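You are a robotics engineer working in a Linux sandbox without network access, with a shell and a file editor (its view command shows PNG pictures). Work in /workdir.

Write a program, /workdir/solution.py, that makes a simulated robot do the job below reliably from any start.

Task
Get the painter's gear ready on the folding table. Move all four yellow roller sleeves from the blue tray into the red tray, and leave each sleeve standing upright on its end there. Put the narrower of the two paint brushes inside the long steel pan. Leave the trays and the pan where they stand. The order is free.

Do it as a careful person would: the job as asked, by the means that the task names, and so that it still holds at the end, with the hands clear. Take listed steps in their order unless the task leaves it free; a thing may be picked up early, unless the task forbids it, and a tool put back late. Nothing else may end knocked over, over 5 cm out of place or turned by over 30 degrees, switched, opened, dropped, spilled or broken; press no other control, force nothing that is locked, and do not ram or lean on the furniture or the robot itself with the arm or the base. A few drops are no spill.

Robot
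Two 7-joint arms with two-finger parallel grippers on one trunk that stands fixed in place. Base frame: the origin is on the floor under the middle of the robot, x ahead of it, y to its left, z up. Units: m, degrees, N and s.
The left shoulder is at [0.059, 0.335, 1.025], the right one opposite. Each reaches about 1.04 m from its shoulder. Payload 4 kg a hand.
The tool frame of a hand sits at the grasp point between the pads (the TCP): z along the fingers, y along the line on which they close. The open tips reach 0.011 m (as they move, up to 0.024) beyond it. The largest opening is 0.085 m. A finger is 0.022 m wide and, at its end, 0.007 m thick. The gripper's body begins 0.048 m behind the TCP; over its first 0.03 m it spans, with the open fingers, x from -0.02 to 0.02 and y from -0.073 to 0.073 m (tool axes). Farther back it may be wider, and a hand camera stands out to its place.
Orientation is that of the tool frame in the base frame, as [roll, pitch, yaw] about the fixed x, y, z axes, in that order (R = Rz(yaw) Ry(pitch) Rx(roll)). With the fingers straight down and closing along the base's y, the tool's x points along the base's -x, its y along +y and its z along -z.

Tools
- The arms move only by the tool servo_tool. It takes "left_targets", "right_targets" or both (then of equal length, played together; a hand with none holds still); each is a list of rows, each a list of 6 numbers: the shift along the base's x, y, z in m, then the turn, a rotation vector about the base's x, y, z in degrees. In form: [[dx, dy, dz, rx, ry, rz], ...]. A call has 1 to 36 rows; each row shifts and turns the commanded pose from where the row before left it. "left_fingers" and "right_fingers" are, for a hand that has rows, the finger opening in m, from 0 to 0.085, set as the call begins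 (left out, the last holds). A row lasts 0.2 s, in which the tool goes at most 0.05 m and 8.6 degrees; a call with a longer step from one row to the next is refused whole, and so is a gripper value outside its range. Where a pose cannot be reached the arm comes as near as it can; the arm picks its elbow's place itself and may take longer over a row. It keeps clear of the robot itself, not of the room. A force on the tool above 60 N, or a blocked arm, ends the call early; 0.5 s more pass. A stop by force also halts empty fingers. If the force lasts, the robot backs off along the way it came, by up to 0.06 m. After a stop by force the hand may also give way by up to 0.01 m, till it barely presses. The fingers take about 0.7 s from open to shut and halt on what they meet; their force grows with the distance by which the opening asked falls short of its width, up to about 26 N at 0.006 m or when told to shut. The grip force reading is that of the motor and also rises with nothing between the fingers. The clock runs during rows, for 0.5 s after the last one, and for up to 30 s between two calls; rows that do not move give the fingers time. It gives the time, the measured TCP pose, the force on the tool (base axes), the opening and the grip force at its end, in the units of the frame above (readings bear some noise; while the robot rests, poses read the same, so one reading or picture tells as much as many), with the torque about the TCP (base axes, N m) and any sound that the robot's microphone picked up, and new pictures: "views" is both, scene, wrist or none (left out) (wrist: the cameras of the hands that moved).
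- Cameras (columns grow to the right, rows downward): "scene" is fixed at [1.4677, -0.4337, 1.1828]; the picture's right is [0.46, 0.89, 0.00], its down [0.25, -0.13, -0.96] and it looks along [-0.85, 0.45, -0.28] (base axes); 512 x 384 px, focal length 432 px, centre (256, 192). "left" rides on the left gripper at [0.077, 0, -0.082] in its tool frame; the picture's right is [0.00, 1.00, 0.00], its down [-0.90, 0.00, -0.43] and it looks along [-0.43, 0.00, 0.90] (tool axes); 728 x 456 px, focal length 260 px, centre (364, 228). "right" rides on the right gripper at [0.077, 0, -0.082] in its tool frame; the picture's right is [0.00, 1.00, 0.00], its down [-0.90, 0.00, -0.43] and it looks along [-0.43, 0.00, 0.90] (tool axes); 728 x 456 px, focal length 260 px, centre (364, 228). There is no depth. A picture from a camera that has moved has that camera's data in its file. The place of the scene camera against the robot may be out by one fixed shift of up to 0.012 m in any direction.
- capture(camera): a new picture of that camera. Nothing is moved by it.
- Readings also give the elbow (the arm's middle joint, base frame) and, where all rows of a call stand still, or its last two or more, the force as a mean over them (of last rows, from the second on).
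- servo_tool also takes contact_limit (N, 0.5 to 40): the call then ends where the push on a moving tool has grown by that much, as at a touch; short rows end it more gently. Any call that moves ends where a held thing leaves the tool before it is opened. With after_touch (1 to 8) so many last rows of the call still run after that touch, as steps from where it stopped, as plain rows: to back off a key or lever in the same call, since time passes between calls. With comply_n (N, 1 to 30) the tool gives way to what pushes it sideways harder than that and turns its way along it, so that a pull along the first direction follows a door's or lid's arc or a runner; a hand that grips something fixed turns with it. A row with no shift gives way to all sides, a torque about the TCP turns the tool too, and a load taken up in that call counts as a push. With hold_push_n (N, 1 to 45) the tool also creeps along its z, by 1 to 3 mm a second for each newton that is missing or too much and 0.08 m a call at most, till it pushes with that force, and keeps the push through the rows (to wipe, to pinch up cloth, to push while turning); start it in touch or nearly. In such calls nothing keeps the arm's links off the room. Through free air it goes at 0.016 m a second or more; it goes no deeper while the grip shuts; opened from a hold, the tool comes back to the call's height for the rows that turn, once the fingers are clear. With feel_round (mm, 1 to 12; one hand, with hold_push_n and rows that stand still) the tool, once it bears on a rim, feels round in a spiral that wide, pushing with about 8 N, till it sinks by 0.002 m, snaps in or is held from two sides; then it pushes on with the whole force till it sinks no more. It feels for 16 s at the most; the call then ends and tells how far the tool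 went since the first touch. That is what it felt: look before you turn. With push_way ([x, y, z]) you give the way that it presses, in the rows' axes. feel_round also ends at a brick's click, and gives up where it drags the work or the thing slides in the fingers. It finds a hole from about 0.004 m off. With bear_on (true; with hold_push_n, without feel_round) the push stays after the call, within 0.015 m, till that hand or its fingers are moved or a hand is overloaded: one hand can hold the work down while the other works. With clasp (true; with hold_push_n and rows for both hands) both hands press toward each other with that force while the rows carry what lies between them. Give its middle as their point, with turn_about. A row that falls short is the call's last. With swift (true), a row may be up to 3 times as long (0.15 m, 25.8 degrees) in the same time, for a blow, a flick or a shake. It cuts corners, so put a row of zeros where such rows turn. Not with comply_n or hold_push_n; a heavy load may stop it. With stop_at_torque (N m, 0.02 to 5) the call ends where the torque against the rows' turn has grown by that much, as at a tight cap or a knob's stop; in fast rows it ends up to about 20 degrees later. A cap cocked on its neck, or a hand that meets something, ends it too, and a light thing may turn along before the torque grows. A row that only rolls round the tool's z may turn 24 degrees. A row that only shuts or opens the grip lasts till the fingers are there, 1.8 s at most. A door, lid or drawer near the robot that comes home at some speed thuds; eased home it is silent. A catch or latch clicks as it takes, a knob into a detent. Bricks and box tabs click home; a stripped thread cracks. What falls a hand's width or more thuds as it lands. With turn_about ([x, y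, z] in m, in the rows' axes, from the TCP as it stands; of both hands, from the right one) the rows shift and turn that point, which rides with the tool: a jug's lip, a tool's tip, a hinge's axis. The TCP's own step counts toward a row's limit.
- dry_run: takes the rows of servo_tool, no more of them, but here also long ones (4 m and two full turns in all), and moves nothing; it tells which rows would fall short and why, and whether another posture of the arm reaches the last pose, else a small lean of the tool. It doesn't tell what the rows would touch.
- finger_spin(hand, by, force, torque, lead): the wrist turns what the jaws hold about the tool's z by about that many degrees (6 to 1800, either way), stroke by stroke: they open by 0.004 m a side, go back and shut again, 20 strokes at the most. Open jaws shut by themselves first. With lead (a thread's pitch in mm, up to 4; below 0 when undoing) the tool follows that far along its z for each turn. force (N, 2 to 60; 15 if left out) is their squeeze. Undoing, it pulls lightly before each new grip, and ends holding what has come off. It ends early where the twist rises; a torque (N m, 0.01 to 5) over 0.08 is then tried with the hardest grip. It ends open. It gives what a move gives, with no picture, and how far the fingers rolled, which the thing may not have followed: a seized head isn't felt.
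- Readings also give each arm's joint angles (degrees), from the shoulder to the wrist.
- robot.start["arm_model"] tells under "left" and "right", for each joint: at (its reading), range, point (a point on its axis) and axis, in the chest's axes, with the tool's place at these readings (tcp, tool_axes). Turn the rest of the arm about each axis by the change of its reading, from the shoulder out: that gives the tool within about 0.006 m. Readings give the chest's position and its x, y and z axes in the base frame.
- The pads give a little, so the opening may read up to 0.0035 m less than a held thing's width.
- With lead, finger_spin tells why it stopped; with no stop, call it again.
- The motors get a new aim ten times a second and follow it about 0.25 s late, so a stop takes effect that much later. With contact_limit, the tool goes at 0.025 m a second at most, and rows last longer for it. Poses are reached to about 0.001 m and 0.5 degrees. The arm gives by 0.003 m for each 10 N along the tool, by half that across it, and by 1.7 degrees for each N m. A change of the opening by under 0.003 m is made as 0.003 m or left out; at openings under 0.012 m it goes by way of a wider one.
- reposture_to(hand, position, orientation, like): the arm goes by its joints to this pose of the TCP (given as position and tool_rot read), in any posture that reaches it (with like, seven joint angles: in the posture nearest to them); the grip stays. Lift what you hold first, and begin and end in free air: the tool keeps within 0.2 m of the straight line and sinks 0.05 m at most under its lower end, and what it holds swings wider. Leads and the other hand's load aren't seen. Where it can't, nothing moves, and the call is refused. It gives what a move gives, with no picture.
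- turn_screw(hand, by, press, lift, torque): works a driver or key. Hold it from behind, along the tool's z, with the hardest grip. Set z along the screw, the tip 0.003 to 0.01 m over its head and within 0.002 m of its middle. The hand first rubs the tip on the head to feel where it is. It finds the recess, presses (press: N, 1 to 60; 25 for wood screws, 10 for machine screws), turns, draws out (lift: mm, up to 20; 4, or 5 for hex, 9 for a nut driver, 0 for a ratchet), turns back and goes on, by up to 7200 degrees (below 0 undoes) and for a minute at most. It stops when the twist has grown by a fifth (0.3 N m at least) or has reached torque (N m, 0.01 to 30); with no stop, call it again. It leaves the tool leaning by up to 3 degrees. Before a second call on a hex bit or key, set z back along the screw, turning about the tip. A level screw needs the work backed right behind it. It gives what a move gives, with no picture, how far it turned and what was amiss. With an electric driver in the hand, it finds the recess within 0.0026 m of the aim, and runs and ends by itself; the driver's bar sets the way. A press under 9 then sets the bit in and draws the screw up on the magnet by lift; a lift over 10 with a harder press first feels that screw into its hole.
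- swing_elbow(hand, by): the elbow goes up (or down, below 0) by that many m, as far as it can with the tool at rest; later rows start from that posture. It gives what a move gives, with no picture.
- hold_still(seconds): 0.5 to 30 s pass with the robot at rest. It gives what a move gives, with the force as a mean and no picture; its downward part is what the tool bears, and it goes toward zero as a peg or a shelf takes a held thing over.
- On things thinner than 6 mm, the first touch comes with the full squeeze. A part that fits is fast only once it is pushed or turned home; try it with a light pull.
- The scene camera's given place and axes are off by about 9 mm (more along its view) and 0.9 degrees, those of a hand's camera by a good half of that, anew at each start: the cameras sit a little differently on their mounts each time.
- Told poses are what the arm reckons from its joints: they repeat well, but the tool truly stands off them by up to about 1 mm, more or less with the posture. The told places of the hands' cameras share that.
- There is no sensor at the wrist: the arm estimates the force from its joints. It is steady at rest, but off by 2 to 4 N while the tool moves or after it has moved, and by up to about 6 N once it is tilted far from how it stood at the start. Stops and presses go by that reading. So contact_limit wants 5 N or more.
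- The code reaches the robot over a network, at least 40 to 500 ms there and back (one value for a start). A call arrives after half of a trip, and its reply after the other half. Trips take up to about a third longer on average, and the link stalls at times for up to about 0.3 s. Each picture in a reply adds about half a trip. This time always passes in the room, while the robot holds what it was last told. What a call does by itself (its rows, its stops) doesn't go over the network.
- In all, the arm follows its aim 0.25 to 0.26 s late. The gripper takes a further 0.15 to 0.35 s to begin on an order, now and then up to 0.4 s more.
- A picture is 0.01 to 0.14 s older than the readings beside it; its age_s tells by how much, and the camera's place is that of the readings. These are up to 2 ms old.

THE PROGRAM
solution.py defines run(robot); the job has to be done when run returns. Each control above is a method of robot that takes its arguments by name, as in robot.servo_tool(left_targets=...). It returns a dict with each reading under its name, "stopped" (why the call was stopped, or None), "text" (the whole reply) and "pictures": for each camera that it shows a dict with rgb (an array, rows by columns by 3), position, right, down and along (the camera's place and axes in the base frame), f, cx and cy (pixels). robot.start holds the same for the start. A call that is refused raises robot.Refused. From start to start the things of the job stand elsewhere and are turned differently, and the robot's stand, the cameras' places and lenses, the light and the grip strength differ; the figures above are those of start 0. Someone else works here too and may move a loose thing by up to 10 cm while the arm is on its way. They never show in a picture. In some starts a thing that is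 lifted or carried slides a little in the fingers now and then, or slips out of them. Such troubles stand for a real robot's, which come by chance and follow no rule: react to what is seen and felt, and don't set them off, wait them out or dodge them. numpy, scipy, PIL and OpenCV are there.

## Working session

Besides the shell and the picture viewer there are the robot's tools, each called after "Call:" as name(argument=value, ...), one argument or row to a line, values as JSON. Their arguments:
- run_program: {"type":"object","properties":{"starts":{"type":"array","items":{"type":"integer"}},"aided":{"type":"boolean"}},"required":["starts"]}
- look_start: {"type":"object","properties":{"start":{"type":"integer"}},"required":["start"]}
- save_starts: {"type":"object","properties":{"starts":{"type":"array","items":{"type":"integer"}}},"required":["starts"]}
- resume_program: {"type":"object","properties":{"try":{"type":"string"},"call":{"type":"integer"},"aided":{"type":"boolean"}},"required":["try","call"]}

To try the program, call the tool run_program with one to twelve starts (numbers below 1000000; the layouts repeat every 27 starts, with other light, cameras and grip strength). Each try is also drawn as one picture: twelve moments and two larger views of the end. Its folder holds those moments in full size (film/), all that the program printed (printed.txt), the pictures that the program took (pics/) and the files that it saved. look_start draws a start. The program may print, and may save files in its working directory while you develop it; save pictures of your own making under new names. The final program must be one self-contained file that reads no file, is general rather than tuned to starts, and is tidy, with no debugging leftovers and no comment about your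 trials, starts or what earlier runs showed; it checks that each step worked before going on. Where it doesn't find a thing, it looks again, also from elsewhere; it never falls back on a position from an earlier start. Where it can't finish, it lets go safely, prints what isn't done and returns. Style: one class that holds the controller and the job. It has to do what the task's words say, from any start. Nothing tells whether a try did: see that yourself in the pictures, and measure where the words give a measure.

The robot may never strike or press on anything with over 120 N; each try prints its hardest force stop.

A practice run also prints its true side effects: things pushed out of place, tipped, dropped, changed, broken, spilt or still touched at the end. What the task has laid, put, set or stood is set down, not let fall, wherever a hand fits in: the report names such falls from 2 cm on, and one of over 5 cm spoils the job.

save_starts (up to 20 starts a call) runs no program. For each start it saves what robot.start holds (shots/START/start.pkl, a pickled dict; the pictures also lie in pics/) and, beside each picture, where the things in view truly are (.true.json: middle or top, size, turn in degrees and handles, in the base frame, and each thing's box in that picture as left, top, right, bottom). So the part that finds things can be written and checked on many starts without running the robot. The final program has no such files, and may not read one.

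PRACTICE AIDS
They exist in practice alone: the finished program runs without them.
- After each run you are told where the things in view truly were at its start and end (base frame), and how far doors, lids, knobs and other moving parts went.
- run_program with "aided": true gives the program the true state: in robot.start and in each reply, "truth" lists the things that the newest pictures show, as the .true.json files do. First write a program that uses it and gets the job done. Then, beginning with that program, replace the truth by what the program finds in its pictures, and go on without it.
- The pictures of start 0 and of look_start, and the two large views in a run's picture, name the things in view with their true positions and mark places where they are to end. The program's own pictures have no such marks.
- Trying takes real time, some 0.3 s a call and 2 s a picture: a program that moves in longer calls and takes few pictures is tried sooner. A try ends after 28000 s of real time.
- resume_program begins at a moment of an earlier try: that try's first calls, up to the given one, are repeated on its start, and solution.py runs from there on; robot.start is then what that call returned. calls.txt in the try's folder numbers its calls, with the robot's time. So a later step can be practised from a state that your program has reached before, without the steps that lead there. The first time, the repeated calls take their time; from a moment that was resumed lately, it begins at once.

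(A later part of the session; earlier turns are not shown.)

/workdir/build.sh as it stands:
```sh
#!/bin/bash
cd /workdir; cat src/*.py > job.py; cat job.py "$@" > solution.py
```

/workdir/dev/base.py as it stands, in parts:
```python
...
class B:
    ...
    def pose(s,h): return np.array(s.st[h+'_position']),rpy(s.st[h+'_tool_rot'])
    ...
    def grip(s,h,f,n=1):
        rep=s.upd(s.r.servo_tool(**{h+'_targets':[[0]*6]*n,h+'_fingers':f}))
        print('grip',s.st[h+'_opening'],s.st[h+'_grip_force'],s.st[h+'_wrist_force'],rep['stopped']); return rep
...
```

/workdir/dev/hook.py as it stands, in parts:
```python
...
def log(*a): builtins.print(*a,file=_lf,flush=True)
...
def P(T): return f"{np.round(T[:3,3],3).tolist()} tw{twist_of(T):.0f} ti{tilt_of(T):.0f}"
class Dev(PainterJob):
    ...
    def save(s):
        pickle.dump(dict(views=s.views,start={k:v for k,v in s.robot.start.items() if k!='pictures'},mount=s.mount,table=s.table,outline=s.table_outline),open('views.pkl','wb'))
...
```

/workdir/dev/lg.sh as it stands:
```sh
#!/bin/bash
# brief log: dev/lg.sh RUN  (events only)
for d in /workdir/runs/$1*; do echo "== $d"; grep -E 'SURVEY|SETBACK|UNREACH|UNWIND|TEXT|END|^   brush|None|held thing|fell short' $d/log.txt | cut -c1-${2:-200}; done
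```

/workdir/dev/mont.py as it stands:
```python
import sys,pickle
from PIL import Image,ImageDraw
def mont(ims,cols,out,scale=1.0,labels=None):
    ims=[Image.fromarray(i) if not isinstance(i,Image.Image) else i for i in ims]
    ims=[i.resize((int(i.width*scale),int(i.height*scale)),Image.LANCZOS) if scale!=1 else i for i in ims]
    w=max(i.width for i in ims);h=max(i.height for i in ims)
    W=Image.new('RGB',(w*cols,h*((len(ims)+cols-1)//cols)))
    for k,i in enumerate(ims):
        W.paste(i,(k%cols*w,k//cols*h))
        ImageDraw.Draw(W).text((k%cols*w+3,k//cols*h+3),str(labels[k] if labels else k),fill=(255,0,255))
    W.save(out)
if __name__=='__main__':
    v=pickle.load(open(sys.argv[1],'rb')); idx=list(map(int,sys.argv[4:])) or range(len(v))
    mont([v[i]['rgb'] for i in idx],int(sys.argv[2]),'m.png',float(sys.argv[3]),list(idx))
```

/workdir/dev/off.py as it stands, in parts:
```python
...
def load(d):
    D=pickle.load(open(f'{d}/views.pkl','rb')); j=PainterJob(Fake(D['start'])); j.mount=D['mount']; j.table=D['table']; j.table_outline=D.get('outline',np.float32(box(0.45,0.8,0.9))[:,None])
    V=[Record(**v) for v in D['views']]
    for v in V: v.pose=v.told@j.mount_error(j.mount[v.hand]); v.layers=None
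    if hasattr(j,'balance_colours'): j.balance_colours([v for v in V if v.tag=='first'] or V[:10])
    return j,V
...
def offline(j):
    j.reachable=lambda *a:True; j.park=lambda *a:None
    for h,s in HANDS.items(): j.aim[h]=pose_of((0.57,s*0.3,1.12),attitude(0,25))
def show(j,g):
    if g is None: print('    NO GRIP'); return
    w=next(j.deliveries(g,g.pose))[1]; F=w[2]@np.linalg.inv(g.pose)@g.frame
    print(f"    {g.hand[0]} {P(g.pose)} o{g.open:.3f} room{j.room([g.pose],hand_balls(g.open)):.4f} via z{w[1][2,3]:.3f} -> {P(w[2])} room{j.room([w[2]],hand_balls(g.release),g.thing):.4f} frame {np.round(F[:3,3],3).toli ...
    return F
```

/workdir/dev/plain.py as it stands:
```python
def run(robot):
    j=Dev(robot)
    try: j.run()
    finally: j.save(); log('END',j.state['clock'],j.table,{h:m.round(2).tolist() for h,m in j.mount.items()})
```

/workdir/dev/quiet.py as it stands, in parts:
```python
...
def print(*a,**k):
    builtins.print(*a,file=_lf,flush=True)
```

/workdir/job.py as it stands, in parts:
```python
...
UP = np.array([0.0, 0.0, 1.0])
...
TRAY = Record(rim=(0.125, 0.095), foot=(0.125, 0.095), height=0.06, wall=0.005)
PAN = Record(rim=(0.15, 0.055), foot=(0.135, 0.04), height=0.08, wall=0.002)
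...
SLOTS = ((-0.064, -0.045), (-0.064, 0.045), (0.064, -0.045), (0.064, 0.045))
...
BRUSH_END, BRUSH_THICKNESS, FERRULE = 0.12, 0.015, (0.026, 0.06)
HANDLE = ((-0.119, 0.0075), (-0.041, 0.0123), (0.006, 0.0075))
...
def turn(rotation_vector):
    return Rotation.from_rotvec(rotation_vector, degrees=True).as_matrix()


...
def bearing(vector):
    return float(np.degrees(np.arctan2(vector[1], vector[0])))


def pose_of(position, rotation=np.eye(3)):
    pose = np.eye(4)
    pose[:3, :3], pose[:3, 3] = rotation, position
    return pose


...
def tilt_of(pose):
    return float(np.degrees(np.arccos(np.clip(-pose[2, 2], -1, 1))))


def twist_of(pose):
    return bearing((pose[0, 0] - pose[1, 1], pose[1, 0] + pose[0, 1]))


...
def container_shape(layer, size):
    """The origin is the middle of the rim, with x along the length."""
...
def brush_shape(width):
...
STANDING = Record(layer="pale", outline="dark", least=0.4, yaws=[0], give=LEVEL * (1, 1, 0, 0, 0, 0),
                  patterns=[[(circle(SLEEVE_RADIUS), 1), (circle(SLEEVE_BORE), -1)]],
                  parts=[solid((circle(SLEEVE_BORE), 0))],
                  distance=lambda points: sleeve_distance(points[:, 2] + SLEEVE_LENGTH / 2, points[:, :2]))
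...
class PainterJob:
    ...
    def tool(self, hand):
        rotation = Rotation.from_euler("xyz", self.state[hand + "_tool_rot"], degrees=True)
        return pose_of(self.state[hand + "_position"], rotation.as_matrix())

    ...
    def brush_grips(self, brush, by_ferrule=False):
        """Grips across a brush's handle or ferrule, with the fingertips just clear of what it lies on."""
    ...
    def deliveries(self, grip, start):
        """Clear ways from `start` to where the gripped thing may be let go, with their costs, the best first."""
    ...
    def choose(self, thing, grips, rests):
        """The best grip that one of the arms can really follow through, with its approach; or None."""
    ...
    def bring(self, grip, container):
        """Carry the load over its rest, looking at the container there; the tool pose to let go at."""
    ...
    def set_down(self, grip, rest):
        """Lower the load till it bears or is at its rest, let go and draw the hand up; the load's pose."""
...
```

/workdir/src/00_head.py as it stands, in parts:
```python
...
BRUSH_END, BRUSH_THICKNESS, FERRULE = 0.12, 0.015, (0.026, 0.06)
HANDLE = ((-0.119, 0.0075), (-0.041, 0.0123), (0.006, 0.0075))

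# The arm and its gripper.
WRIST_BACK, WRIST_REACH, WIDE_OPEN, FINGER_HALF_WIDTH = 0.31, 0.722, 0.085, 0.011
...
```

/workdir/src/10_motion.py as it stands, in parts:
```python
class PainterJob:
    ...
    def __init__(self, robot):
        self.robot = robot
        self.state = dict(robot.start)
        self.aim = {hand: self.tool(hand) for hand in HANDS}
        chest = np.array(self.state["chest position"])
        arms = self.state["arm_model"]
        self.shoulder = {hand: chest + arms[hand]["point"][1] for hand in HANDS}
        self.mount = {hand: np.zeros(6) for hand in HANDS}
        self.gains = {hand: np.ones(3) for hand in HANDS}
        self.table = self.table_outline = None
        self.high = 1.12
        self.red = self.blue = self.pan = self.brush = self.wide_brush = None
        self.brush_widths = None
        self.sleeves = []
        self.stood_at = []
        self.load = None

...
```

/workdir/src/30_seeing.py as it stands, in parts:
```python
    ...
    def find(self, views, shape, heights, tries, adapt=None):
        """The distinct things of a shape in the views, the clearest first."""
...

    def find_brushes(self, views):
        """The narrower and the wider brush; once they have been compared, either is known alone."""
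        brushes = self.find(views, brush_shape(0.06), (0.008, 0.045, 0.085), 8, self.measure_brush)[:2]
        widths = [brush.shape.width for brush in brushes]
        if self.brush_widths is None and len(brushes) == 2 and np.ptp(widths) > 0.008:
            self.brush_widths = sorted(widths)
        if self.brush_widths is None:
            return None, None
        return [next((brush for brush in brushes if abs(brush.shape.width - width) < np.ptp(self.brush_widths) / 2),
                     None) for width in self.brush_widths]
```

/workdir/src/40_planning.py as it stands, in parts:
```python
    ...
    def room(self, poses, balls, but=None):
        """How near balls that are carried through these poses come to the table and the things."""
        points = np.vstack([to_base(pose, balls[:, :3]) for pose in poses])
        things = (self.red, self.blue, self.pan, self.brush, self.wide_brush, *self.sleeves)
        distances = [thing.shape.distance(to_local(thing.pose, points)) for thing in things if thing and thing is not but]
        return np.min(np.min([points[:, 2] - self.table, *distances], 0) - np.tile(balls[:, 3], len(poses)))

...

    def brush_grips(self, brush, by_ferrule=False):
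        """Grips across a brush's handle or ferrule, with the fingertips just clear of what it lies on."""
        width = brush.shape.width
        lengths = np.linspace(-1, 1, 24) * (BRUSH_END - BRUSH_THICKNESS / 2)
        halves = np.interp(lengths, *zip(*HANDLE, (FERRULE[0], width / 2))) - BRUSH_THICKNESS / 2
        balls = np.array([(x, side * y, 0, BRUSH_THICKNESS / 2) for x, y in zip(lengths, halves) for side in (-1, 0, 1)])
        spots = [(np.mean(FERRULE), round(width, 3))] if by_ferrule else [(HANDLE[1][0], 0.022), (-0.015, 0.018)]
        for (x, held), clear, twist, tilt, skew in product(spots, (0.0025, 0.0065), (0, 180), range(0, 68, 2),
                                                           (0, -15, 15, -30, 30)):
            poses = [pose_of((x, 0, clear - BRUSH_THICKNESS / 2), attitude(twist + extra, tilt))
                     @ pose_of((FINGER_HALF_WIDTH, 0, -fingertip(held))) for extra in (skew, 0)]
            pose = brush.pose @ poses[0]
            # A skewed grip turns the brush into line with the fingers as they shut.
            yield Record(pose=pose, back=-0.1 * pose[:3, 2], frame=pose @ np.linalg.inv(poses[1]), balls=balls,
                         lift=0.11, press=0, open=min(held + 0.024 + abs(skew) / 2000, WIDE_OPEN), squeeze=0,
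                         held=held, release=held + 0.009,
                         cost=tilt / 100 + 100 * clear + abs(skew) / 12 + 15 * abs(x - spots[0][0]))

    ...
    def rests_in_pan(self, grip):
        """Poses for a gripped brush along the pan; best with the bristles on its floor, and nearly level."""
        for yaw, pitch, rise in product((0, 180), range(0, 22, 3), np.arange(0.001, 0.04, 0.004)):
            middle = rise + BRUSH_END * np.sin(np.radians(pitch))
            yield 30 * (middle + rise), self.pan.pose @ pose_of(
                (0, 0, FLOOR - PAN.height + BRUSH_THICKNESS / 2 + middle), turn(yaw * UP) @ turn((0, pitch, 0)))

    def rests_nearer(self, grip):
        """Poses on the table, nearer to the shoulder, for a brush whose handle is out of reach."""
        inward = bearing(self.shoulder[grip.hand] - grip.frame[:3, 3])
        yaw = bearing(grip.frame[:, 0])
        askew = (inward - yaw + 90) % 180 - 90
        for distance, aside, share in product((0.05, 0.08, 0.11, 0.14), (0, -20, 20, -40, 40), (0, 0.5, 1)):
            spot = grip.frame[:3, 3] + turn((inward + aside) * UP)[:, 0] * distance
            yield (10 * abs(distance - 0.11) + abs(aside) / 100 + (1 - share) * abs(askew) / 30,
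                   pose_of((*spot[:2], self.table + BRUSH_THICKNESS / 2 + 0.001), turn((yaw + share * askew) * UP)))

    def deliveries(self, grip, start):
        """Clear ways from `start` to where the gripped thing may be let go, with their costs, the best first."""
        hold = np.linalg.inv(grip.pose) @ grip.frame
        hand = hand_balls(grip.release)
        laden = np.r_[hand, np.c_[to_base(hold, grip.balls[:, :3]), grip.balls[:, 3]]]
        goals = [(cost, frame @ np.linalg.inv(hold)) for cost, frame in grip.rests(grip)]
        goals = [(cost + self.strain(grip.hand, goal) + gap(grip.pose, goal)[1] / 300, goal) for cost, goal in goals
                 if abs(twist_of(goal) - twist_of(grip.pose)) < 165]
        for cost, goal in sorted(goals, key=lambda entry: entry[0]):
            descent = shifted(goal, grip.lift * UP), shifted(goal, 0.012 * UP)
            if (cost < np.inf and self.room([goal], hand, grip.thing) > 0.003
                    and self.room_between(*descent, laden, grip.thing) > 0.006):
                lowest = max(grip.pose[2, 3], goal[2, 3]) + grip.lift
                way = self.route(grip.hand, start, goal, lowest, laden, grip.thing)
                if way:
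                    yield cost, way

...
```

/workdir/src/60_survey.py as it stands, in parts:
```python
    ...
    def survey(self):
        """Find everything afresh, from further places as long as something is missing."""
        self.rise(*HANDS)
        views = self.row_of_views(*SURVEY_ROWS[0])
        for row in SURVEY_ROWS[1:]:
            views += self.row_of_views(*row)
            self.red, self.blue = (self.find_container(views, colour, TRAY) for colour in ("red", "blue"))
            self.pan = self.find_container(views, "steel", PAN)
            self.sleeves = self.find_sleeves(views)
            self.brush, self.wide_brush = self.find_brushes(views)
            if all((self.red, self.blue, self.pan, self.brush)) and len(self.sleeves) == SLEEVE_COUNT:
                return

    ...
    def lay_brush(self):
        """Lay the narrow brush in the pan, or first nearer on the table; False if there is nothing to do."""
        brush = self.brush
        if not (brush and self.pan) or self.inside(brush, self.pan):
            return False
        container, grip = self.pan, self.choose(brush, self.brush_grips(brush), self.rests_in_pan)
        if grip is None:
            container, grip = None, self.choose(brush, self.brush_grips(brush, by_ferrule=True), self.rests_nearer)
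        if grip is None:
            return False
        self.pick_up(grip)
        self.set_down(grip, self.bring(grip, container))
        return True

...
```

```bash
cd /workdir; python3 - <<'E'
p='src/30_seeing.py'; s=open(p).read()
a=s.index("    def find_brushes(self, views):")
s=s[:a]+'''    def find_brushes(self, views):
        """The narrow and the wide brush, told apart by their bristles; None for one that doesn't show."""
        brushes = self.find(views, brush_shape(BRUSH_DIVIDE), (0.008, 0.045, 0.085), 8, self.measure_brush)[:2]
        brushes.sort(key=lambda brush: brush.shape.width)
        narrow = brushes.pop(0) if brushes and brushes[0].shape.width < BRUSH_DIVIDE else None
        return narrow, brushes[-1] if brushes else None

'''
open(p,'w').write(s)
p='src/00_head.py'; s=open(p).read()
s=s.replace("HANDLE = ((-0.119, 0.0075), (-0.041, 0.0123), (0.006, 0.0075))\n","HANDLE = ((-0.119, 0.0075), (-0.041, 0.0123), (0.006, 0.0075))\nBRUSH_DIVIDE = 0.063  # between the widths of a two-inch and a three-inch brush\n")
open(p,'w').write(s)
p='src/10_motion.py'; s=open(p).read()
s=s.replace("        self.brush_widths = None\n","")
open(p,'w').write(s)
p='src/60_survey.py'; s=open(p).read()
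s=s.replace("if all((self.red, self.blue, self.pan, self.brush)) and","if all((self.red, self.blue, self.pan, self.brush, self.wide_brush)) and")
open(p,'w').write(s)
p='src/40_planning.py'; s=open(p).read()
s=s.replace("self.room([goal], hand, grip.thing) > 0.003","self.room([goal], hand, grip.thing) > 0.006")
open(p,'w').write(s)
E
./build.sh dev/hook.py dev/plain.py; cat dev/t7.py
```

```text
from off import *
for d in ('12','18','9','24','19','17','5'):
    j,V=load('runs/007_start'+d); F=V[:13]; offline(j); print(d)
    j.red,j.blue,j.pan=j.find_container(F,'red',TRAY),j.find_container(F,'blue',TRAY),j.find_container(F,'steel',PAN)
    j.sleeves=j.find_sleeves(F); j.brush,j.wide_brush=j.find_brushes(F)
    f=j.fit([V[26]],j.pan.shape,j.pan.pose); print('  pan',D(j.pan),'held view',D(f),f.visible)
    f=j.fit([V[15]],j.red.shape,j.red.pose); print('  red',D(j.red),'held view',D(f),f.visible)
    if d in('12','18','9'):
        for s in sorted(j.sleeves,key=lambda s:np.linalg.norm((s.pose-j.red.pose)[:2,3])):
            t=time.time(); g=j.choose(s,j.sleeve_grips(s),j.rests_in_tray); s.pose=pose_of(show(j,g)[:3,3])
        t=time.time(); show(j,j.choose(j.brush,j.brush_grips(j.brush),j.rests_in_pan)); print('   %.1fs'%(time.time()-t))
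    j.sleeves=j.find_sleeves(V[18:22])
    for s in j.sleeves:
        if s.shape is FALLEN: t=time.time(); print('  fallen',D(s)); show(j,j.choose(s,j.sleeve_grips(s),j.rests_in_tray)); print('   %.1fs'%(time.time()-t))
    j.sleeves=[]; j.brush,_=j.find_brushes(V[27:30]); print('  brush',D(j.brush),j.inside(j.brush,j.pan))
    if not j.inside(j.brush,j.pan):
        g=j.choose(j.brush,j.brush_grips(j.brush),j.rests_in_pan); show(j,g)
        if g is None: show(j,j.choose(j.brush,j.brush_grips(j.brush,True),j.rests_nearer))
```

```bash
cd /workdir; cat > dev/t13.py <<'E'
"""plans for a brush anywhere it may be moved to (pure geometry)"""
from off import *
from multiprocessing import Pool
def thing(shape,x,y,z,yaw): return Record(shape=shape,pose=pose_of((x,y,z),turn(yaw*UP)))
def scene(dx,dy):
    j,V=load('runs/010_start101'); offline(j); j.table=0.74; j.high=1.12
    j.red=thing(container_shape('red',TRAY),0.64+dx,-0.33+dy,0.8,90); j.blue=thing(container_shape('blue',TRAY),0.64+dx,-0.05+dy,0.8,90)
    j.pan=thing(container_shape('steel',PAN),0.63+dx,0.28+dy,0.82,90); j.wide_brush=thing(brush_shape(0.075),0.905+dx,-0.032+dy,0.7475,168)
    j.sleeves=[thing(STANDING,0.64+dx+a,-0.33+dy+b,0.974,0) for b,a in SLOTS]
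    return j
def plan(j):
    b=j.brush; g=j.choose(b,j.brush_grips(b),j.rests_in_pan)
    if g:
        w=next(j.deliveries(g,g.pose))[1]; F=w[2]@np.linalg.inv(g.pose)@g.frame
        return f"{g.hand[0]} ti{tilt_of(g.pose):.0f}>{tilt_of(w[2]):.0f} tw{twist_of(g.pose):.0f}>{twist_of(w[2]):.0f} p{-np.degrees(np.arcsin(F[2,0])):.0f} z{F[2,3]:.3f}"
    g=j.choose(b,j.brush_grips(b,True),j.rests_nearer)
    if not g: return 'NONE'
    w=next(j.deliveries(g,g.pose))[1]; F=w[2]@np.linalg.inv(g.pose)@g.frame
    b.pose=pose_of((*F[:2,3],0.7475),F[:3,:3]); return f"ferrule {g.hand[0]} ti{tilt_of(g.pose):.0f} -> {F[:2,3].round(2)} y{bearing(F[:,0]):.0f} -> "+plan(j)
def one(a):
    dx,dy,r,ang=a; j=scene(dx,dy); t=time.time()
    j.brush=thing(brush_shape(0.051),0.898+dx+r*np.cos(np.radians(ang)),0.165+dy+r*np.sin(np.radians(ang)),0.7475,150)
    return f"{a} {plan(j)} {time.time()-t:.1f}s"
if __name__=='__main__':
    A=[(dx,dy,r,ang) for dx,dy in ((0,0),(0.05,-0.05),(0,-0.1),(0,0.1)) for r,angs in ((0,[0]),(0.05,[0,300]),(0.1,range(0,360,45))) for ang in angs]
    for r in Pool(2).imap(one,A): print(r,flush=True)
E
OMP_NUM_THREADS=1 timeout 570 python3 dev/t13.py
```

```text
(0, 0, 0, 0) l ti36>51 tw-30>-90 p15 z0.784 0.4s
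(0, 0, 0.05, 0) l ti48>66 tw-30>-90 p18 z0.794 0.4s
(0, 0, 0.05, 300) l ti44>62 tw-30>-90 p18 z0.790 0.4s
(0, 0, 0.1, 0) l ti56>68 tw-30>-90 p12 z0.801 0.3s
(0, 0, 0.1, 45) l ti54>66 tw-30>-90 p12 z0.797 0.4s
(0, 0, 0.1, 90) l ti34>49 tw-30>-90 p15 z0.784 0.4s
(0, 0, 0.1, 135) l ti20>32 tw-30>-90 p12 z0.777 0.5s
(0, 0, 0.1, 180) l ti16>28 tw-30>-90 p12 z0.777 0.6s
(0, 0, 0.1, 225) l ti24>36 tw-30>-90 p12 z0.777 0.6s
(0, 0, 0.1, 270) l ti40>58 tw-30>-90 p18 z0.790 0.5s
(0, 0, 0.1, 315) l ti58>67 tw-30>-90 p9 z0.799 0.4s
(0.05, -0.05, 0, 0) l ti50>68 tw-30>-90 p18 z0.794 0.4s
(0.05, -0.05, 0.05, 0) l ti58>67 tw-30>-90 p9 z0.803 0.3s
(0.05, -0.05, 0.05, 300) l ti52>67 tw-30>-90 p15 z0.800 0.4s
(0.05, -0.05, 0.1, 0) ferrule l ti58 -> [0.97 0.13] y167 -> l ti52>67 tw-13>-90 p15 z0.796 0.9s
(0.05, -0.05, 0.1, 45) l ti56>68 tw-15>-90 p12 z0.801 0.3s
(0.05, -0.05, 0.1, 90) l ti48>66 tw-30>-90 p18 z0.794 0.4s
(0.05, -0.05, 0.1, 135) l ti30>45 tw-30>-90 p15 z0.784 0.4s
(0.05, -0.05, 0.1, 180) l ti28>40 tw-30>-90 p12 z0.777 0.5s
(0.05, -0.05, 0.1, 225) l ti38>53 tw-30>-90 p15 z0.784 0.5s
(0.05, -0.05, 0.1, 270) l ti58>67 tw-30>-90 p9 z0.799 0.4s
(0.05, -0.05, 0.1, 315) ferrule l ti52 -> [0.94 0.07] y163 -> l ti50>68 tw-17>-90 p18 z0.794 0.7s
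(0, -0.1, 0, 0) l ti40>58 tw-30>-90 p18 z0.790 0.5s
(0, -0.1, 0.05, 0) l ti54>66 tw-30>-90 p12 z0.797 0.4s
(0, -0.1, 0.05, 300) l ti50>68 tw-30>-90 p18 z0.794 0.4s
(0, -0.1, 0.1, 0) l ti62>68 tw-30>-90 p6 z0.801 0.3s
(0, -0.1, 0.1, 45) l ti56>68 tw-30>-90 p12 z0.797 0.4s
(0, -0.1, 0.1, 90) l ti36>51 tw-30>-90 p15 z0.784 0.4s
(0, -0.1, 0.1, 135) l ti22>34 tw-30>-90 p12 z0.777 0.6s
(0, -0.1, 0.1, 180) l ti22>34 tw-30>-90 p12 z0.777 0.6s
(0, -0.1, 0.1, 225) l ti32>47 tw-30>-90 p15 z0.784 0.6s
(0, -0.1, 0.1, 270) l ti48>66 tw-30>-90 p18 z0.794 0.5s
(0, -0.1, 0.1, 315) l ti58>67 tw-30>-90 p9 z0.803 0.3s
(0, 0.1, 0, 0) l ti34>49 tw-30>-90 p15 z0.784 0.4s
(0, 0.1, 0.05, 0) l ti48>66 tw-30>-90 p18 z0.794 0.4s
(0, 0.1, 0.05, 300) l ti40>58 tw-30>-90 p18 z0.790 0.4s
(0, 0.1, 0.1, 0) l ti58>67 tw-30>-90 p9 z0.803 0.3s
(0, 0.1, 0.1, 45) l ti58>67 tw-30>-90 p9 z0.799 0.4s
(0, 0.1, 0.1, 90) l ti36>51 tw-30>-90 p15 z0.784 0.4s
(0, 0.1, 0.1, 135) l ti20>32 tw-30>-90 p12 z0.777 0.5s
(0, 0.1, 0.1, 180) l ti14>26 tw-30>-90 p12 z0.777 0.6s
(0, 0.1, 0.1, 225) l ti20>32 tw-30>-90 p12 z0.777 0.5s
(0, 0.1, 0.1, 270) l ti36>51 tw-30>-90 p15 z0.784 0.4s
(0, 0.1, 0.1, 315) l ti54>66 tw-30>-90 p12 z0.797 0.4s
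```

```bash
cd /workdir; python3 - <<'E'
p='src/40_planning.py'; s=open(p).read()
s=s.replace("self.room([goal], hand, grip.thing) > 0.006","self.room([goal], hand, grip.thing) > 0.005")
s=s.replace('''along the pan; best with the bristles on its floor, and nearly level."""
        for yaw, pitch, rise in product((0, 180), range(0, 22, 3), np.arange(0.001, 0.04, 0.004)):''','''along the pan, with the bristles at its floor; best nearly level."""
        for yaw, pitch, rise in product((0, 180), range(0, 20, 2), (0.001, 0.004)):''')
s=s.replace('''def brush_grips(self, brush, by_ferrule=False):
        """Grips across a brush's handle or ferrule, with''','''def brush_grips(self, brush, ferrule_too=False):
        """Grips across a brush's handle or ferrule, with''')
s=s.replace('''        spots = [(np.mean(FERRULE), round(width, 3))] if by_ferrule else [(HANDLE[1][0], 0.022), (-0.015, 0.018)]
''','''        spots = [(HANDLE[1][0], 0.022), (-0.015, 0.018)] + [(np.mean(FERRULE), round(width, 3))] * ferrule_too
''')
s=s.replace("15 * abs(x - spots[0][0]))","15 * min(abs(x - spots[0][0]), 0.02))")
s=s.replace("for a brush whose handle is out of reach.","for a brush that can't be laid in the pan from where it is.")
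open(p,'w').write(s)
p='src/60_survey.py'; s=open(p).read()
s=s.replace("by_ferrule=True","ferrule_too=True")
open(p,'w').write(s)
E
./build.sh dev/hook.py dev/plain.py; sed -i 's/f"ferrule {g.hand\[0\]} ti/f"nearer o{g.open:.3f} {g.hand[0]} ti/' dev/t13.py; OMP_NUM_THREADS=1 timeout 570 python3 dev/t13.py
```

```text
(0, 0, 0, 0) l ti36>50 tw-30>-90 p14 z0.782 0.5s
(0, 0, 0.05, 0) l ti48>66 tw-30>-90 p18 z0.790 0.4s
(0, 0, 0.05, 300) l ti44>60 tw-30>-90 p16 z0.786 0.4s
(0, 0, 0.1, 0) nearer o0.075 l ti42 -> [0.89 0.18] y170 -> l ti32>44 tw-10>-90 p12 z0.777 2.2s
(0, 0, 0.1, 45) l ti46>64 tw-30>-90 p18 z0.793 1.0s
(0, 0, 0.1, 90) l ti34>46 tw-30>-90 p12 z0.777 0.4s
(0, 0, 0.1, 135) l ti20>30 tw-30>-90 p10 z0.773 0.5s
(0, 0, 0.1, 180) l ti16>24 tw-30>-90 p8 z0.769 0.6s
(0, 0, 0.1, 225) l ti24>34 tw-30>-90 p10 z0.773 0.6s
(0, 0, 0.1, 270) l ti40>54 tw-30>-90 p14 z0.782 0.8s
(0, 0, 0.1, 315) l ti46>64 tw-15>-90 p18 z0.793 1.7s
(0.05, -0.05, 0, 0) l ti50>68 tw-30>-90 p18 z0.793 0.4s
(0.05, -0.05, 0.05, 0) nearer o0.075 l ti42 -> [0.89 0.14] y167 -> l ti34>46 tw-13>-90 p12 z0.777 1.7s
(0.05, -0.05, 0.05, 300) nearer o0.075 l ti38 -> [0.88 0.14] y164 -> l ti32>44 tw-16>-90 p12 z0.777 2.4s
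(0.05, -0.05, 0.1, 0) nearer o0.075 l ti58 -> [0.98 0.2 ] y167 -> l ti44>62 tw-13>-90 p18 z0.793 1.1s
(0.05, -0.05, 0.1, 45) nearer o0.075 l ti48 -> [0.92 0.24] y171 -> l ti36>50 tw-9>-90 p14 z0.782 1.3s
(0.05, -0.05, 0.1, 90) l ti48>66 tw-30>-90 p18 z0.790 0.4s
(0.05, -0.05, 0.1, 135) l ti30>42 tw-30>-90 p12 z0.777 0.5s
(0.05, -0.05, 0.1, 180) l ti28>40 tw-30>-90 p12 z0.777 0.6s
(0.05, -0.05, 0.1, 225) l ti38>52 tw-30>-90 p14 z0.782 0.6s
(0.05, -0.05, 0.1, 270) l ti48>66 tw-15>-90 p18 z0.793 1.3s
(0.05, -0.05, 0.1, 315) nearer o0.075 l ti52 -> [0.94 0.07] y163 -> l ti50>68 tw-17>-90 p18 z0.793 0.9s
(0, -0.1, 0, 0) l ti40>54 tw-30>-90 p14 z0.782 0.7s
(0, -0.1, 0.05, 0) l ti46>64 tw-30>-90 p18 z0.793 1.0s
(0, -0.1, 0.05, 300) l ti50>68 tw-30>-90 p18 z0.793 0.7s
(0, -0.1, 0.1, 0) nearer o0.075 l ti44 -> [0.89 0.1 ] y164 -> l ti36>50 tw-16>-90 p14 z0.782 1.5s
(0, -0.1, 0.1, 45) l ti48>66 tw-30>-90 p18 z0.793 0.8s
(0, -0.1, 0.1, 90) l ti36>50 tw-30>-90 p14 z0.782 0.4s
(0, -0.1, 0.1, 135) l ti22>32 tw-30>-90 p10 z0.773 0.6s
(0, -0.1, 0.1, 180) l ti22>32 tw-30>-90 p10 z0.773 0.7s
(0, -0.1, 0.1, 225) l ti32>44 tw-30>-90 p12 z0.777 0.7s
(0, -0.1, 0.1, 270) l ti48>66 tw-30>-90 p18 z0.790 0.9s
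(0, -0.1, 0.1, 315) nearer o0.075 l ti42 -> [0.87 0.03] y159 -> l ti36>50 tw-21>-90 p14 z0.782 1.4s
(0, 0.1, 0, 0) l ti34>46 tw-30>-90 p12 z0.777 0.4s
(0, 0.1, 0.05, 0) l ti48>66 tw-30>-90 p18 z0.790 0.4s
(0, 0.1, 0.05, 300) l ti40>54 tw-30>-90 p14 z0.782 0.4s
(0, 0.1, 0.1, 0) l ti48>66 tw-15>-90 p18 z0.793 1.0s
(0, 0.1, 0.1, 45) l ti46>64 tw-15>-90 p18 z0.790 1.0s
(0, 0.1, 0.1, 90) l ti36>50 tw-30>-90 p14 z0.782 0.4s
(0, 0.1, 0.1, 135) l ti20>30 tw-30>-90 p10 z0.773 0.5s
(0, 0.1, 0.1, 180) l ti14>22 tw-30>-90 p8 z0.769 0.6s
(0, 0.1, 0.1, 225) l ti20>30 tw-30>-90 p10 z0.773 0.6s
(0, 0.1, 0.1, 270) l ti36>50 tw-30>-90 p14 z0.782 0.5s
(0, 0.1, 0.1, 315) l ti46>64 tw-30>-90 p18 z0.793 1.0s
```

```bash
cd /workdir; cat > dev/trouble.py <<'E'
import os
class Trouble(Dev):
    """dev only: scripted troubles. MODES: far (brush put elsewhere first), dropb, drops"""
    def __init__(s,robot):
        super().__init__(robot)
        seed=int(np.asarray(robot.start['pictures']['left']['rgb'],np.int64).sum()); s.rng=np.random.default_rng(seed)
        s.todo=set(MODES); s.victim=int(s.rng.integers(4)); s.count=0; s.busy=False; log('TROUBLE',os.getcwd(),s.todo,s.victim)
    def lay_brush(s):
        if 'far' in s.todo and s.brush and s.pan:
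            s.todo.discard('far'); s.busy=True; b=s.brush
            try:
                for _ in range(20):
                    a=np.radians(s.rng.uniform(*FAR_ANGLES)); r=s.rng.uniform(0.07,0.1); dyaw=s.rng.uniform(-FAR_YAW,FAR_YAW)
                    goal=pose_of((*(b.pose[:2,3]+r*np.array([np.cos(a),np.sin(a)])),s.table+0.0085),turn((bearing(b.pose[:,0])+dyaw)*UP))
                    def rests_far(grip): yield 0,goal
                    g=s.choose(b,[x for x in s.brush_grips(b,True) if x.held>0.04],rests_far)
                    if g: break
                log('TROUBLE far',P(goal),dyaw); s.pick_up(g); s.set_down(g,s.bring(g,None))
            finally: s.busy=False
            return True
        return super().lay_brush()
    def pick_up(s,grip):
        super().pick_up(grip); s.arm=None
        if s.busy: return
        if grip.press:
            if 'drops' in s.todo and s.count==s.victim: s.arm='drops'
            s.count+=1
        elif 'dropb' in s.todo and grip.rests.__name__=='rests_in_pan': s.arm='dropb'
    def servo(s,tracks,**o):
        if getattr(s,'arm',None) and s.load and len(tracks)==1:
            (h,t),=tracks.items()
            if np.linalg.norm((t[-1]-t[0])[:2,3])>0.12:
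                k=int(len(t)*s.rng.uniform(*DROP_AT))+1; s.todo.discard(s.arm); s.arm=None
                super().servo({h:t[:k]}); log('TROUBLE drop at',P(s.tool(h)))
                super().servo({h:[s.aim[h]]*6},**{h+'_fingers':s.load.release+0.01}); super().servo({h:[s.aim[h]]*6},**{h+'_fingers':s.load.squeeze})
                return 'the held thing left the tool'
        return super().servo(tracks,**o)
def run(robot):
    j=Trouble(robot)
    try: j.run()
    finally: j.save(); log('END',j.state['clock'],j.table,{h:m.round(2).tolist() for h,m in j.mount.items()})
E
cat > dev/mode.py <<'E'
MODES=['far']; FAR_ANGLES=(-70,50); FAR_YAW=10; DROP_AT=(0.2,0.8)
E
./build.sh dev/hook.py dev/mode.py dev/trouble.py; sed -i 's/SURVEY|SETBACK/TROUBLE|rests_in_pan|rests_nearer|SURVEY|SETBACK/' dev/lg.sh
```

```text
(no output)
```

Call:
run_program(
  starts=[120,147,174,117,121,122],
  aided=true,
)

```text
start 120: the program ran to its end; ended at 419 s after 194 calls; force stops 0; side effects: none; picture: runs/011_start120/film.png
truly, at the start (base frame, m): roller sleeve middle [0.645, -0.16, 0.859], turned 0.0 degrees; brass tee bin top [0.69, -0.38, 0.744], turned 0.0 degrees; roller sleeve middle [0.645, -0.04, 0.859], turned 0.0 degrees; roller sleeve middle [0.735, -0.16, 0.859], turned 0.0 degrees; roller sleeve middle [0.735, -0.04, 0.859], turned 0.0 degrees; sash brush middle [0.948, 0.115, 0.748], turned 150.0 degrees; mud pan middle [0.68, 0.23, 0.78], turned 90.0 degrees; copper elbow bin middle [0.69, -0.1, 0.77], turned 0.0 degrees; brass tee bin middle [0.69, -0.38, 0.77], turned 0.0 degrees
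truly, at the end (base frame, m): roller sleeve middle [0.644, -0.443, 0.859], turned 0.0 degrees; roller sleeve middle [0.643, -0.315, 0.859], turned 0.0 degrees; roller sleeve middle [0.734, -0.442, 0.859], turned 0.0 degrees; roller sleeve middle [0.734, -0.316, 0.859], turned 0.0 degrees; sash brush middle [0.68, 0.22, 0.752], turned 90.0 degrees; mud pan middle [0.68, 0.23, 0.78], turned 90.0 degrees
Done.

start 147: the program ran to its end; ended at 428 s after 194 calls; force stops 0; side effects: none; picture: runs/011_start147/film.png
truly, at the start (base frame, m): roller sleeve middle [0.645, -0.16, 0.859], turned 0.0 degrees; brass tee bin top [0.69, -0.38, 0.744], turned 0.0 degrees; roller sleeve middle [0.645, -0.04, 0.859], turned 0.0 degrees; roller sleeve middle [0.735, -0.16, 0.859], turned 0.0 degrees; roller sleeve middle [0.735, -0.04, 0.859], turned 0.0 degrees; sash brush middle [0.948, 0.115, 0.748], turned 150.0 degrees; mud pan middle [0.68, 0.23, 0.78], turned 90.0 degrees
truly, at the end (base frame, m): roller sleeve middle [0.643, -0.443, 0.859], turned 0.0 degrees; roller sleeve middle [0.646, -0.315, 0.859], turned 0.0 degrees; roller sleeve middle [0.735, -0.444, 0.859], turned 0.0 degrees; roller sleeve middle [0.734, -0.316, 0.859], turned 0.0 degrees; sash brush middle [0.684, 0.223, 0.752], turned 90.0 degrees; mud pan middle [0.681, 0.23, 0.78], turned 90.0 degrees
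Done.

start 174: the program ran to its end; ended at 352 s after 195 calls; force stops 0; side effects: none; picture: runs/011_start174/film.png
truly, at the start (base frame, m): roller sleeve middle [0.645, -0.16, 0.859], turned 0.0 degrees; brass tee bin top [0.69, -0.38, 0.744], turned 0.0 degrees; roller sleeve middle [0.645, -0.04, 0.859], turned 0.0 degrees; roller sleeve middle [0.735, -0.16, 0.859], turned 0.0 degrees; roller sleeve middle [0.735, -0.04, 0.859], turned 0.0 degrees; sash brush middle [0.948, 0.115, 0.748], turned 150.0 degrees; mud pan middle [0.68, 0.23, 0.78], turned 90.0 degrees; brass tee bin middle [0.69, -0.38, 0.77], turned 0.0 degrees
truly, at the end (base frame, m): roller sleeve middle [0.643, -0.443, 0.859], turned 0.0 degrees; roller sleeve middle [0.644, -0.314, 0.859], turned 0.0 degrees; roller sleeve middle [0.734, -0.444, 0.859], turned 0.0 degrees; roller sleeve middle [0.734, -0.316, 0.859], turned 0.0 degrees; sash brush middle [0.681, 0.226, 0.752], turned 91.0 degrees; mud pan middle [0.68, 0.23, 0.78], turned 90.0 degrees
Done.

start 117: the program ran to its end; ended at 357 s after 194 calls; force stops 0; side effects: none; picture: runs/011_start117/film.png
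truly, at the start (base frame, m): roller sleeve middle [0.595, -0.21, 0.859], turned 0.0 degrees; brass tee bin top [0.64, -0.43, 0.744], turned 0.0 degrees; roller sleeve middle [0.595, -0.09, 0.859], turned 0.0 degrees; roller sleeve middle [0.685, -0.21, 0.859], turned 0.0 degrees; roller sleeve middle [0.685, -0.09, 0.859], turned 0.0 degrees; sash brush middle [0.898, 0.065, 0.748], turned 150.0 degrees; mud pan middle [0.63, 0.18, 0.78], turned 90.0 degrees; brass tee bin middle [0.64, -0.43, 0.77], turned 0.0 degrees; copper elbow bin middle [0.64, -0.15, 0.77], turned 0.0 degrees
truly, at the end (base frame, m): roller sleeve middle [0.594, -0.495, 0.859], turned 0.0 degrees; roller sleeve middle [0.594, -0.365, 0.859], turned 0.0 degrees; roller sleeve middle [0.684, -0.494, 0.859], turned 0.0 degrees; roller sleeve middle [0.684, -0.365, 0.859], turned 0.0 degrees; sash brush middle [0.636, 0.173, 0.752], turned 90.0 degrees; mud pan middle [0.632, 0.18, 0.78], turned 90.0 degrees; brass tee bin middle [0.64, -0.43, 0.77], turned 0.0 degrees
Done.

start 121: the program ran to its end; ended at 289 s after 165 calls; force stops 0; side effects: none; picture: runs/011_start121/film.png
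truly, at the start (base frame, m): roller sleeve middle [0.595, -0.06, 0.859], turned 0.0 degrees; brass tee bin top [0.64, -0.28, 0.744], turned 0.0 degrees; roller sleeve middle [0.595, 0.06, 0.859], turned 0.0 degrees; roller sleeve middle [0.685, -0.06, 0.859], turned 0.0 degrees; roller sleeve middle [0.685, 0.06, 0.859], turned 0.0 degrees; sash brush middle [0.898, 0.215, 0.748], turned 150.0 degrees; mud pan middle [0.63, 0.33, 0.78], turned 90.0 degrees; brass tee bin middle [0.64, -0.28, 0.77], turned 0.0 degrees; copper elbow bin middle [0.64, 0.0, 0.77], turned 0.0 degrees
truly, at the end (base frame, m): roller sleeve middle [0.594, -0.343, 0.859], turned 0.0 degrees; roller sleeve middle [0.595, -0.214, 0.859], turned 0.0 degrees; roller sleeve middle [0.686, -0.342, 0.859], turned 0.0 degrees; roller sleeve middle [0.685, -0.214, 0.859], turned 0.0 degrees; sash brush middle [0.631, 0.325, 0.752], turned 91.0 degrees; mud pan middle [0.63, 0.33, 0.78], turned 90.0 degrees
truly, parts that move: heat pump remote power button slides from 0 (shut) to 3 (open) mm: -0 at the start, -0 to -0 on the way, -0 at the end; heat pump remote warmer button slides from 0 (shut) to 3 (open) mm: -0 at the start, -0 to -0 on the way, -0 at the end
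Done.

start 122: the program ran to its end; ended at 361 s after 194 calls; force stops 0; side effects: none; picture: runs/011_start122/film.png
truly, at the start (base frame, m): roller sleeve middle [0.595, -0.11, 0.859], turned 0.0 degrees; brass tee bin top [0.64, -0.33, 0.744], turned 0.0 degrees; roller sleeve middle [0.595, 0.01, 0.859], turned 0.0 degrees; roller sleeve middle [0.685, -0.11, 0.859], turned 0.0 degrees; roller sleeve middle [0.685, 0.01, 0.859], turned 0.0 degrees; sash brush middle [0.898, 0.165, 0.748], turned 150.0 degrees; mud pan middle [0.63, 0.28, 0.78], turned 90.0 degrees; brass tee bin middle [0.64, -0.33, 0.77], turned 0.0 degrees; copper elbow bin middle [0.64, -0.05, 0.77], turned 0.0 degrees
truly, at the end (base frame, m): roller sleeve middle [0.593, -0.392, 0.859], turned 0.0 degrees; roller sleeve middle [0.595, -0.264, 0.859], turned 0.0 degrees; roller sleeve middle [0.683, -0.394, 0.859], turned 0.0 degrees; roller sleeve middle [0.684, -0.265, 0.859], turned 0.0 degrees; sash brush middle [0.632, 0.274, 0.752], turned 90.0 degrees; mud pan middle [0.63, 0.28, 0.78], turned 90.0 degrees
Done.
```

```bash
cd /workdir; for d in runs/011*; do echo == $d; grep -E "TROUBLE|rests_in_pan|rests_nearer|SETBACK|UNREACH|UNWIND|fell short" $d/log.txt | cut -c1-150; done; awk '/rests_in_pan/{f=1} f' runs/011_start117/log.txt | tail -22 | cut -c1-170 | head -17
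```

```text
== runs/011_start117
TROUBLE /workdir/runs/011_start117 {'far'} 1
TROUBLE far [0.966, 0.009, 0.749] tw0 ti180 3.534335448805523
CHOOSE 0.9s 0.76 [0.965, 0.008, 0.748] y153 p0 w0.051 rests_in_pan None
CHOOSE 0.4s 0.76 [0.965, 0.008, 0.748] y153 p0 w0.051 rests_nearer ('left', '[0.922, 0.03, 0.766] tw-27 ti40', np.float64(0.075))
CHOOSE 0.5s 0.82 [0.862, 0.044, 0.748] y161 p0 w0.051 rests_in_pan ('left', '[0.896, 0.031, 0.77] tw-19 ti34', 0.046)
== runs/011_start120
TROUBLE /workdir/runs/011_start120 {'far'} 0
TROUBLE far [1.015, 0.145, 0.747] tw0 ti180 -2.0494252081372633
CHOOSE 0.4s 0.81 [1.015, 0.143, 0.746] y148 p0 w0.050 rests_in_pan None
CHOOSE 0.4s 0.81 [1.015, 0.143, 0.746] y148 p0 w0.050 rests_nearer ('left', '[0.971, 0.17, 0.764] tw-32 ti48', np.float64(0.07400000000000001))
UNWIND left [30.3, 14.1, 57.3, 88.2, -25.1, 62.1, 31.5] [-18.0, 10.6, -5.2, 86.8, -5.8, 58.0, 15.1] 327.6 clock: 327.6
CHOOSE 0.5s 0.83 [0.921, 0.198, 0.746] y169 p0 w0.049 rests_in_pan ('left', '[0.955, 0.191, 0.767] tw-11 ti38', 0.046)
== runs/011_start121
TROUBLE /workdir/runs/011_start121 {'far'} 0
TROUBLE far [0.943, 0.16, 0.747] tw0 ti180 4.3604405444491015
CHOOSE 0.4s 0.83 [0.944, 0.16, 0.746] y154 p0 w0.052 rests_in_pan ('left', '[0.972, 0.147, 0.766] tw-26 ti46', 0.046)
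== runs/011_start122
TROUBLE /workdir/runs/011_start122 {'far'} 3
TROUBLE far [0.985, 0.121, 0.749] tw0 ti180 2.8625930863250293
CHOOSE 1.5s 0.80 [0.985, 0.12, 0.748] y152 p0 w0.051 rests_in_pan None
CHOOSE 0.4s 0.80 [0.985, 0.12, 0.748] y152 p0 w0.051 rests_nearer ('left', '[0.943, 0.142, 0.766] tw-28 ti38', np.float64(0.075))
CHOOSE 0.8s 0.82 [0.878, 0.143, 0.748] y167 p0 w0.051 rests_in_pan ('left', '[0.915, 0.135, 0.769] tw-13 ti32', 0.046)
== runs/011_start147
TROUBLE /workdir/runs/011_start147 {'far'} 1
TROUBLE far [1.022, 0.132, 0.748] tw0 ti180 2.9792778189267928
CHOOSE 0.3s 0.83 [1.022, 0.131, 0.747] y153 p0 w0.051 rests_in_pan None
CHOOSE 0.4s 0.83 [1.022, 0.131, 0.747] y153 p0 w0.051 rests_nearer ('left', '[0.976, 0.154, 0.764] tw-27 ti48', np.float64(0.075))
CHOOSE 0.5s 0.82 [0.929, 0.187, 0.747] y168 p0 w0.051 rests_in_pan ('left', '[0.962, 0.18, 0.768] tw-12 ti40', 0.046)
== runs/011_start174
TROUBLE /workdir/runs/011_start174 {'far'} 3
TROUBLE far [0.979, 0.051, 0.748] tw0 ti180 8.056411376716547
CHOOSE 0.8s 0.72 [0.98, 0.051, 0.747] y157 p0 w0.051 rests_in_pan None
CHOOSE 0.6s 0.72 [0.98, 0.051, 0.747] y157 p0 w0.051 rests_nearer ('left', '[0.936, 0.07, 0.765] tw-23 ti40', np.float64(0.075))
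UNWIND left [29.7, 14.1, 56.5, 88.2, -24.8, 62.0, 31.4] [-17.8, 10.9, -5.0, 86.5, -5.5, 58.3, 15.1] 273.4 clock: 273.4
CHOOSE 0.6s 0.81 [0.895, 0.12, 0.747] y162 p0 w0.052 rests_in_pan ('left', '[0.929, 0.109, 0.768] tw-18 ti36', 0.046)
   FIT 54 wood 0.74 [0.863, 0.043, 0.748] y160 p0 w0.051 n 126 shift [1.0, -0.1, 0.0]
      true [0.86, 0.045, 0.748] 161.0 0
  299.1 l n4 [0.8648, 0.0414, 0.8176] tw-19 ti34 err2.1 o0.046 g0.1 F[1.1, 1.6, -2.0] j[29, 69, 30, 45, -39, 38, 18]  
  302.9 l n16 [0.8974, 0.0303, 0.7684] tw-19 ti34 err1.5 o0.046 g0.1 F[-0.2, 1.6, -2.2] j[26, 79, 32, 28, -38, 43, 11] [10] 
   FIT 55 wood 0.86 [0.862, 0.043, 0.748] y161 p0 w0.051 n 62 shift [-0.6, -0.1, 0.0]
      true [0.86, 0.045, 0.748] 161.0 0
  305.8 l n7 [0.8975, 0.0303, 0.7677] tw-19 ti34 err2.1 o0.0221 g31.7 F[-0.1, 1.6, -2.4] j[26, 79, 32, 28, -38, 43, 11] [0.0] 
  308.5 l n10 [0.883, 0.0348, 0.9149] tw-19 ti34 err2.4 o0.0221 g32.4 F[0.9, 0.4, -4.9] j[27, 68, 34, 28, -37, 54, 10]  
  312.7 l n18 [0.6308, 0.1478, 0.9151] tw-89 ti46 err2.2 o0.0221 g31.4 F[2.3, 1.1, -1.5] j[-9, 48, -9, 77, -44, 66, 114]  
   FIT 56 steel 0.77 [0.633, 0.176, 0.821] y90 p0 n 58 shift [2.5, -4.3, 0.0]
      true [0.631, 0.183, 0.888] 91.0 12
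  314.2 l n2 [0.6325, 0.1437, 0.9147] tw-90 ti46 err2.4 o0.0221 g32.1 F[-0.6, 1.6, -2.4] j[-9, 49, -9, 76, -44, 66, 114]  
  316.2 l n7 [0.6331, 0.1436, 0.8398] tw-90 ti46 err2.3 o0.0221 g32.0 F[1.4, 0.1, -1.7] j[-9, 56, -11, 78, -45, 60, 121]  
  318.6 l n9 [0.6336, 0.1438, 0.8044] tw-90 ti46 err2.5 o0.0221 g32.2 F[1.9, 2.6, 1.0] j[-9, 59, -10, 78, -46, 57, 124] [6.0] 
  319.8 l n3 [0.6336, 0.1437, 0.8048] tw-90 ti46 err2.3 o0.0221 g31.6 F[1.9, 2.6, 1.0] j[-9, 59, -10, 78, -46, 57, 124]  
  322.2 l n7 [0.6335, 0.1437, 0.8049] tw-90 ti46 err2.2 o0.0313 g0.0 F[1.5, 1.3, 1.0] j[-9, 59, -10, 78, -46, 57, 124] [0.031] 
  324.6 l n9 [0.6329, 0.1435, 0.9047] tw-90 ti46 err2.5 o0.0313 g0.0 F[-0.4, 1.8, -2.3] j[-8, 50, -9, 76, -44, 65, 115]  
```

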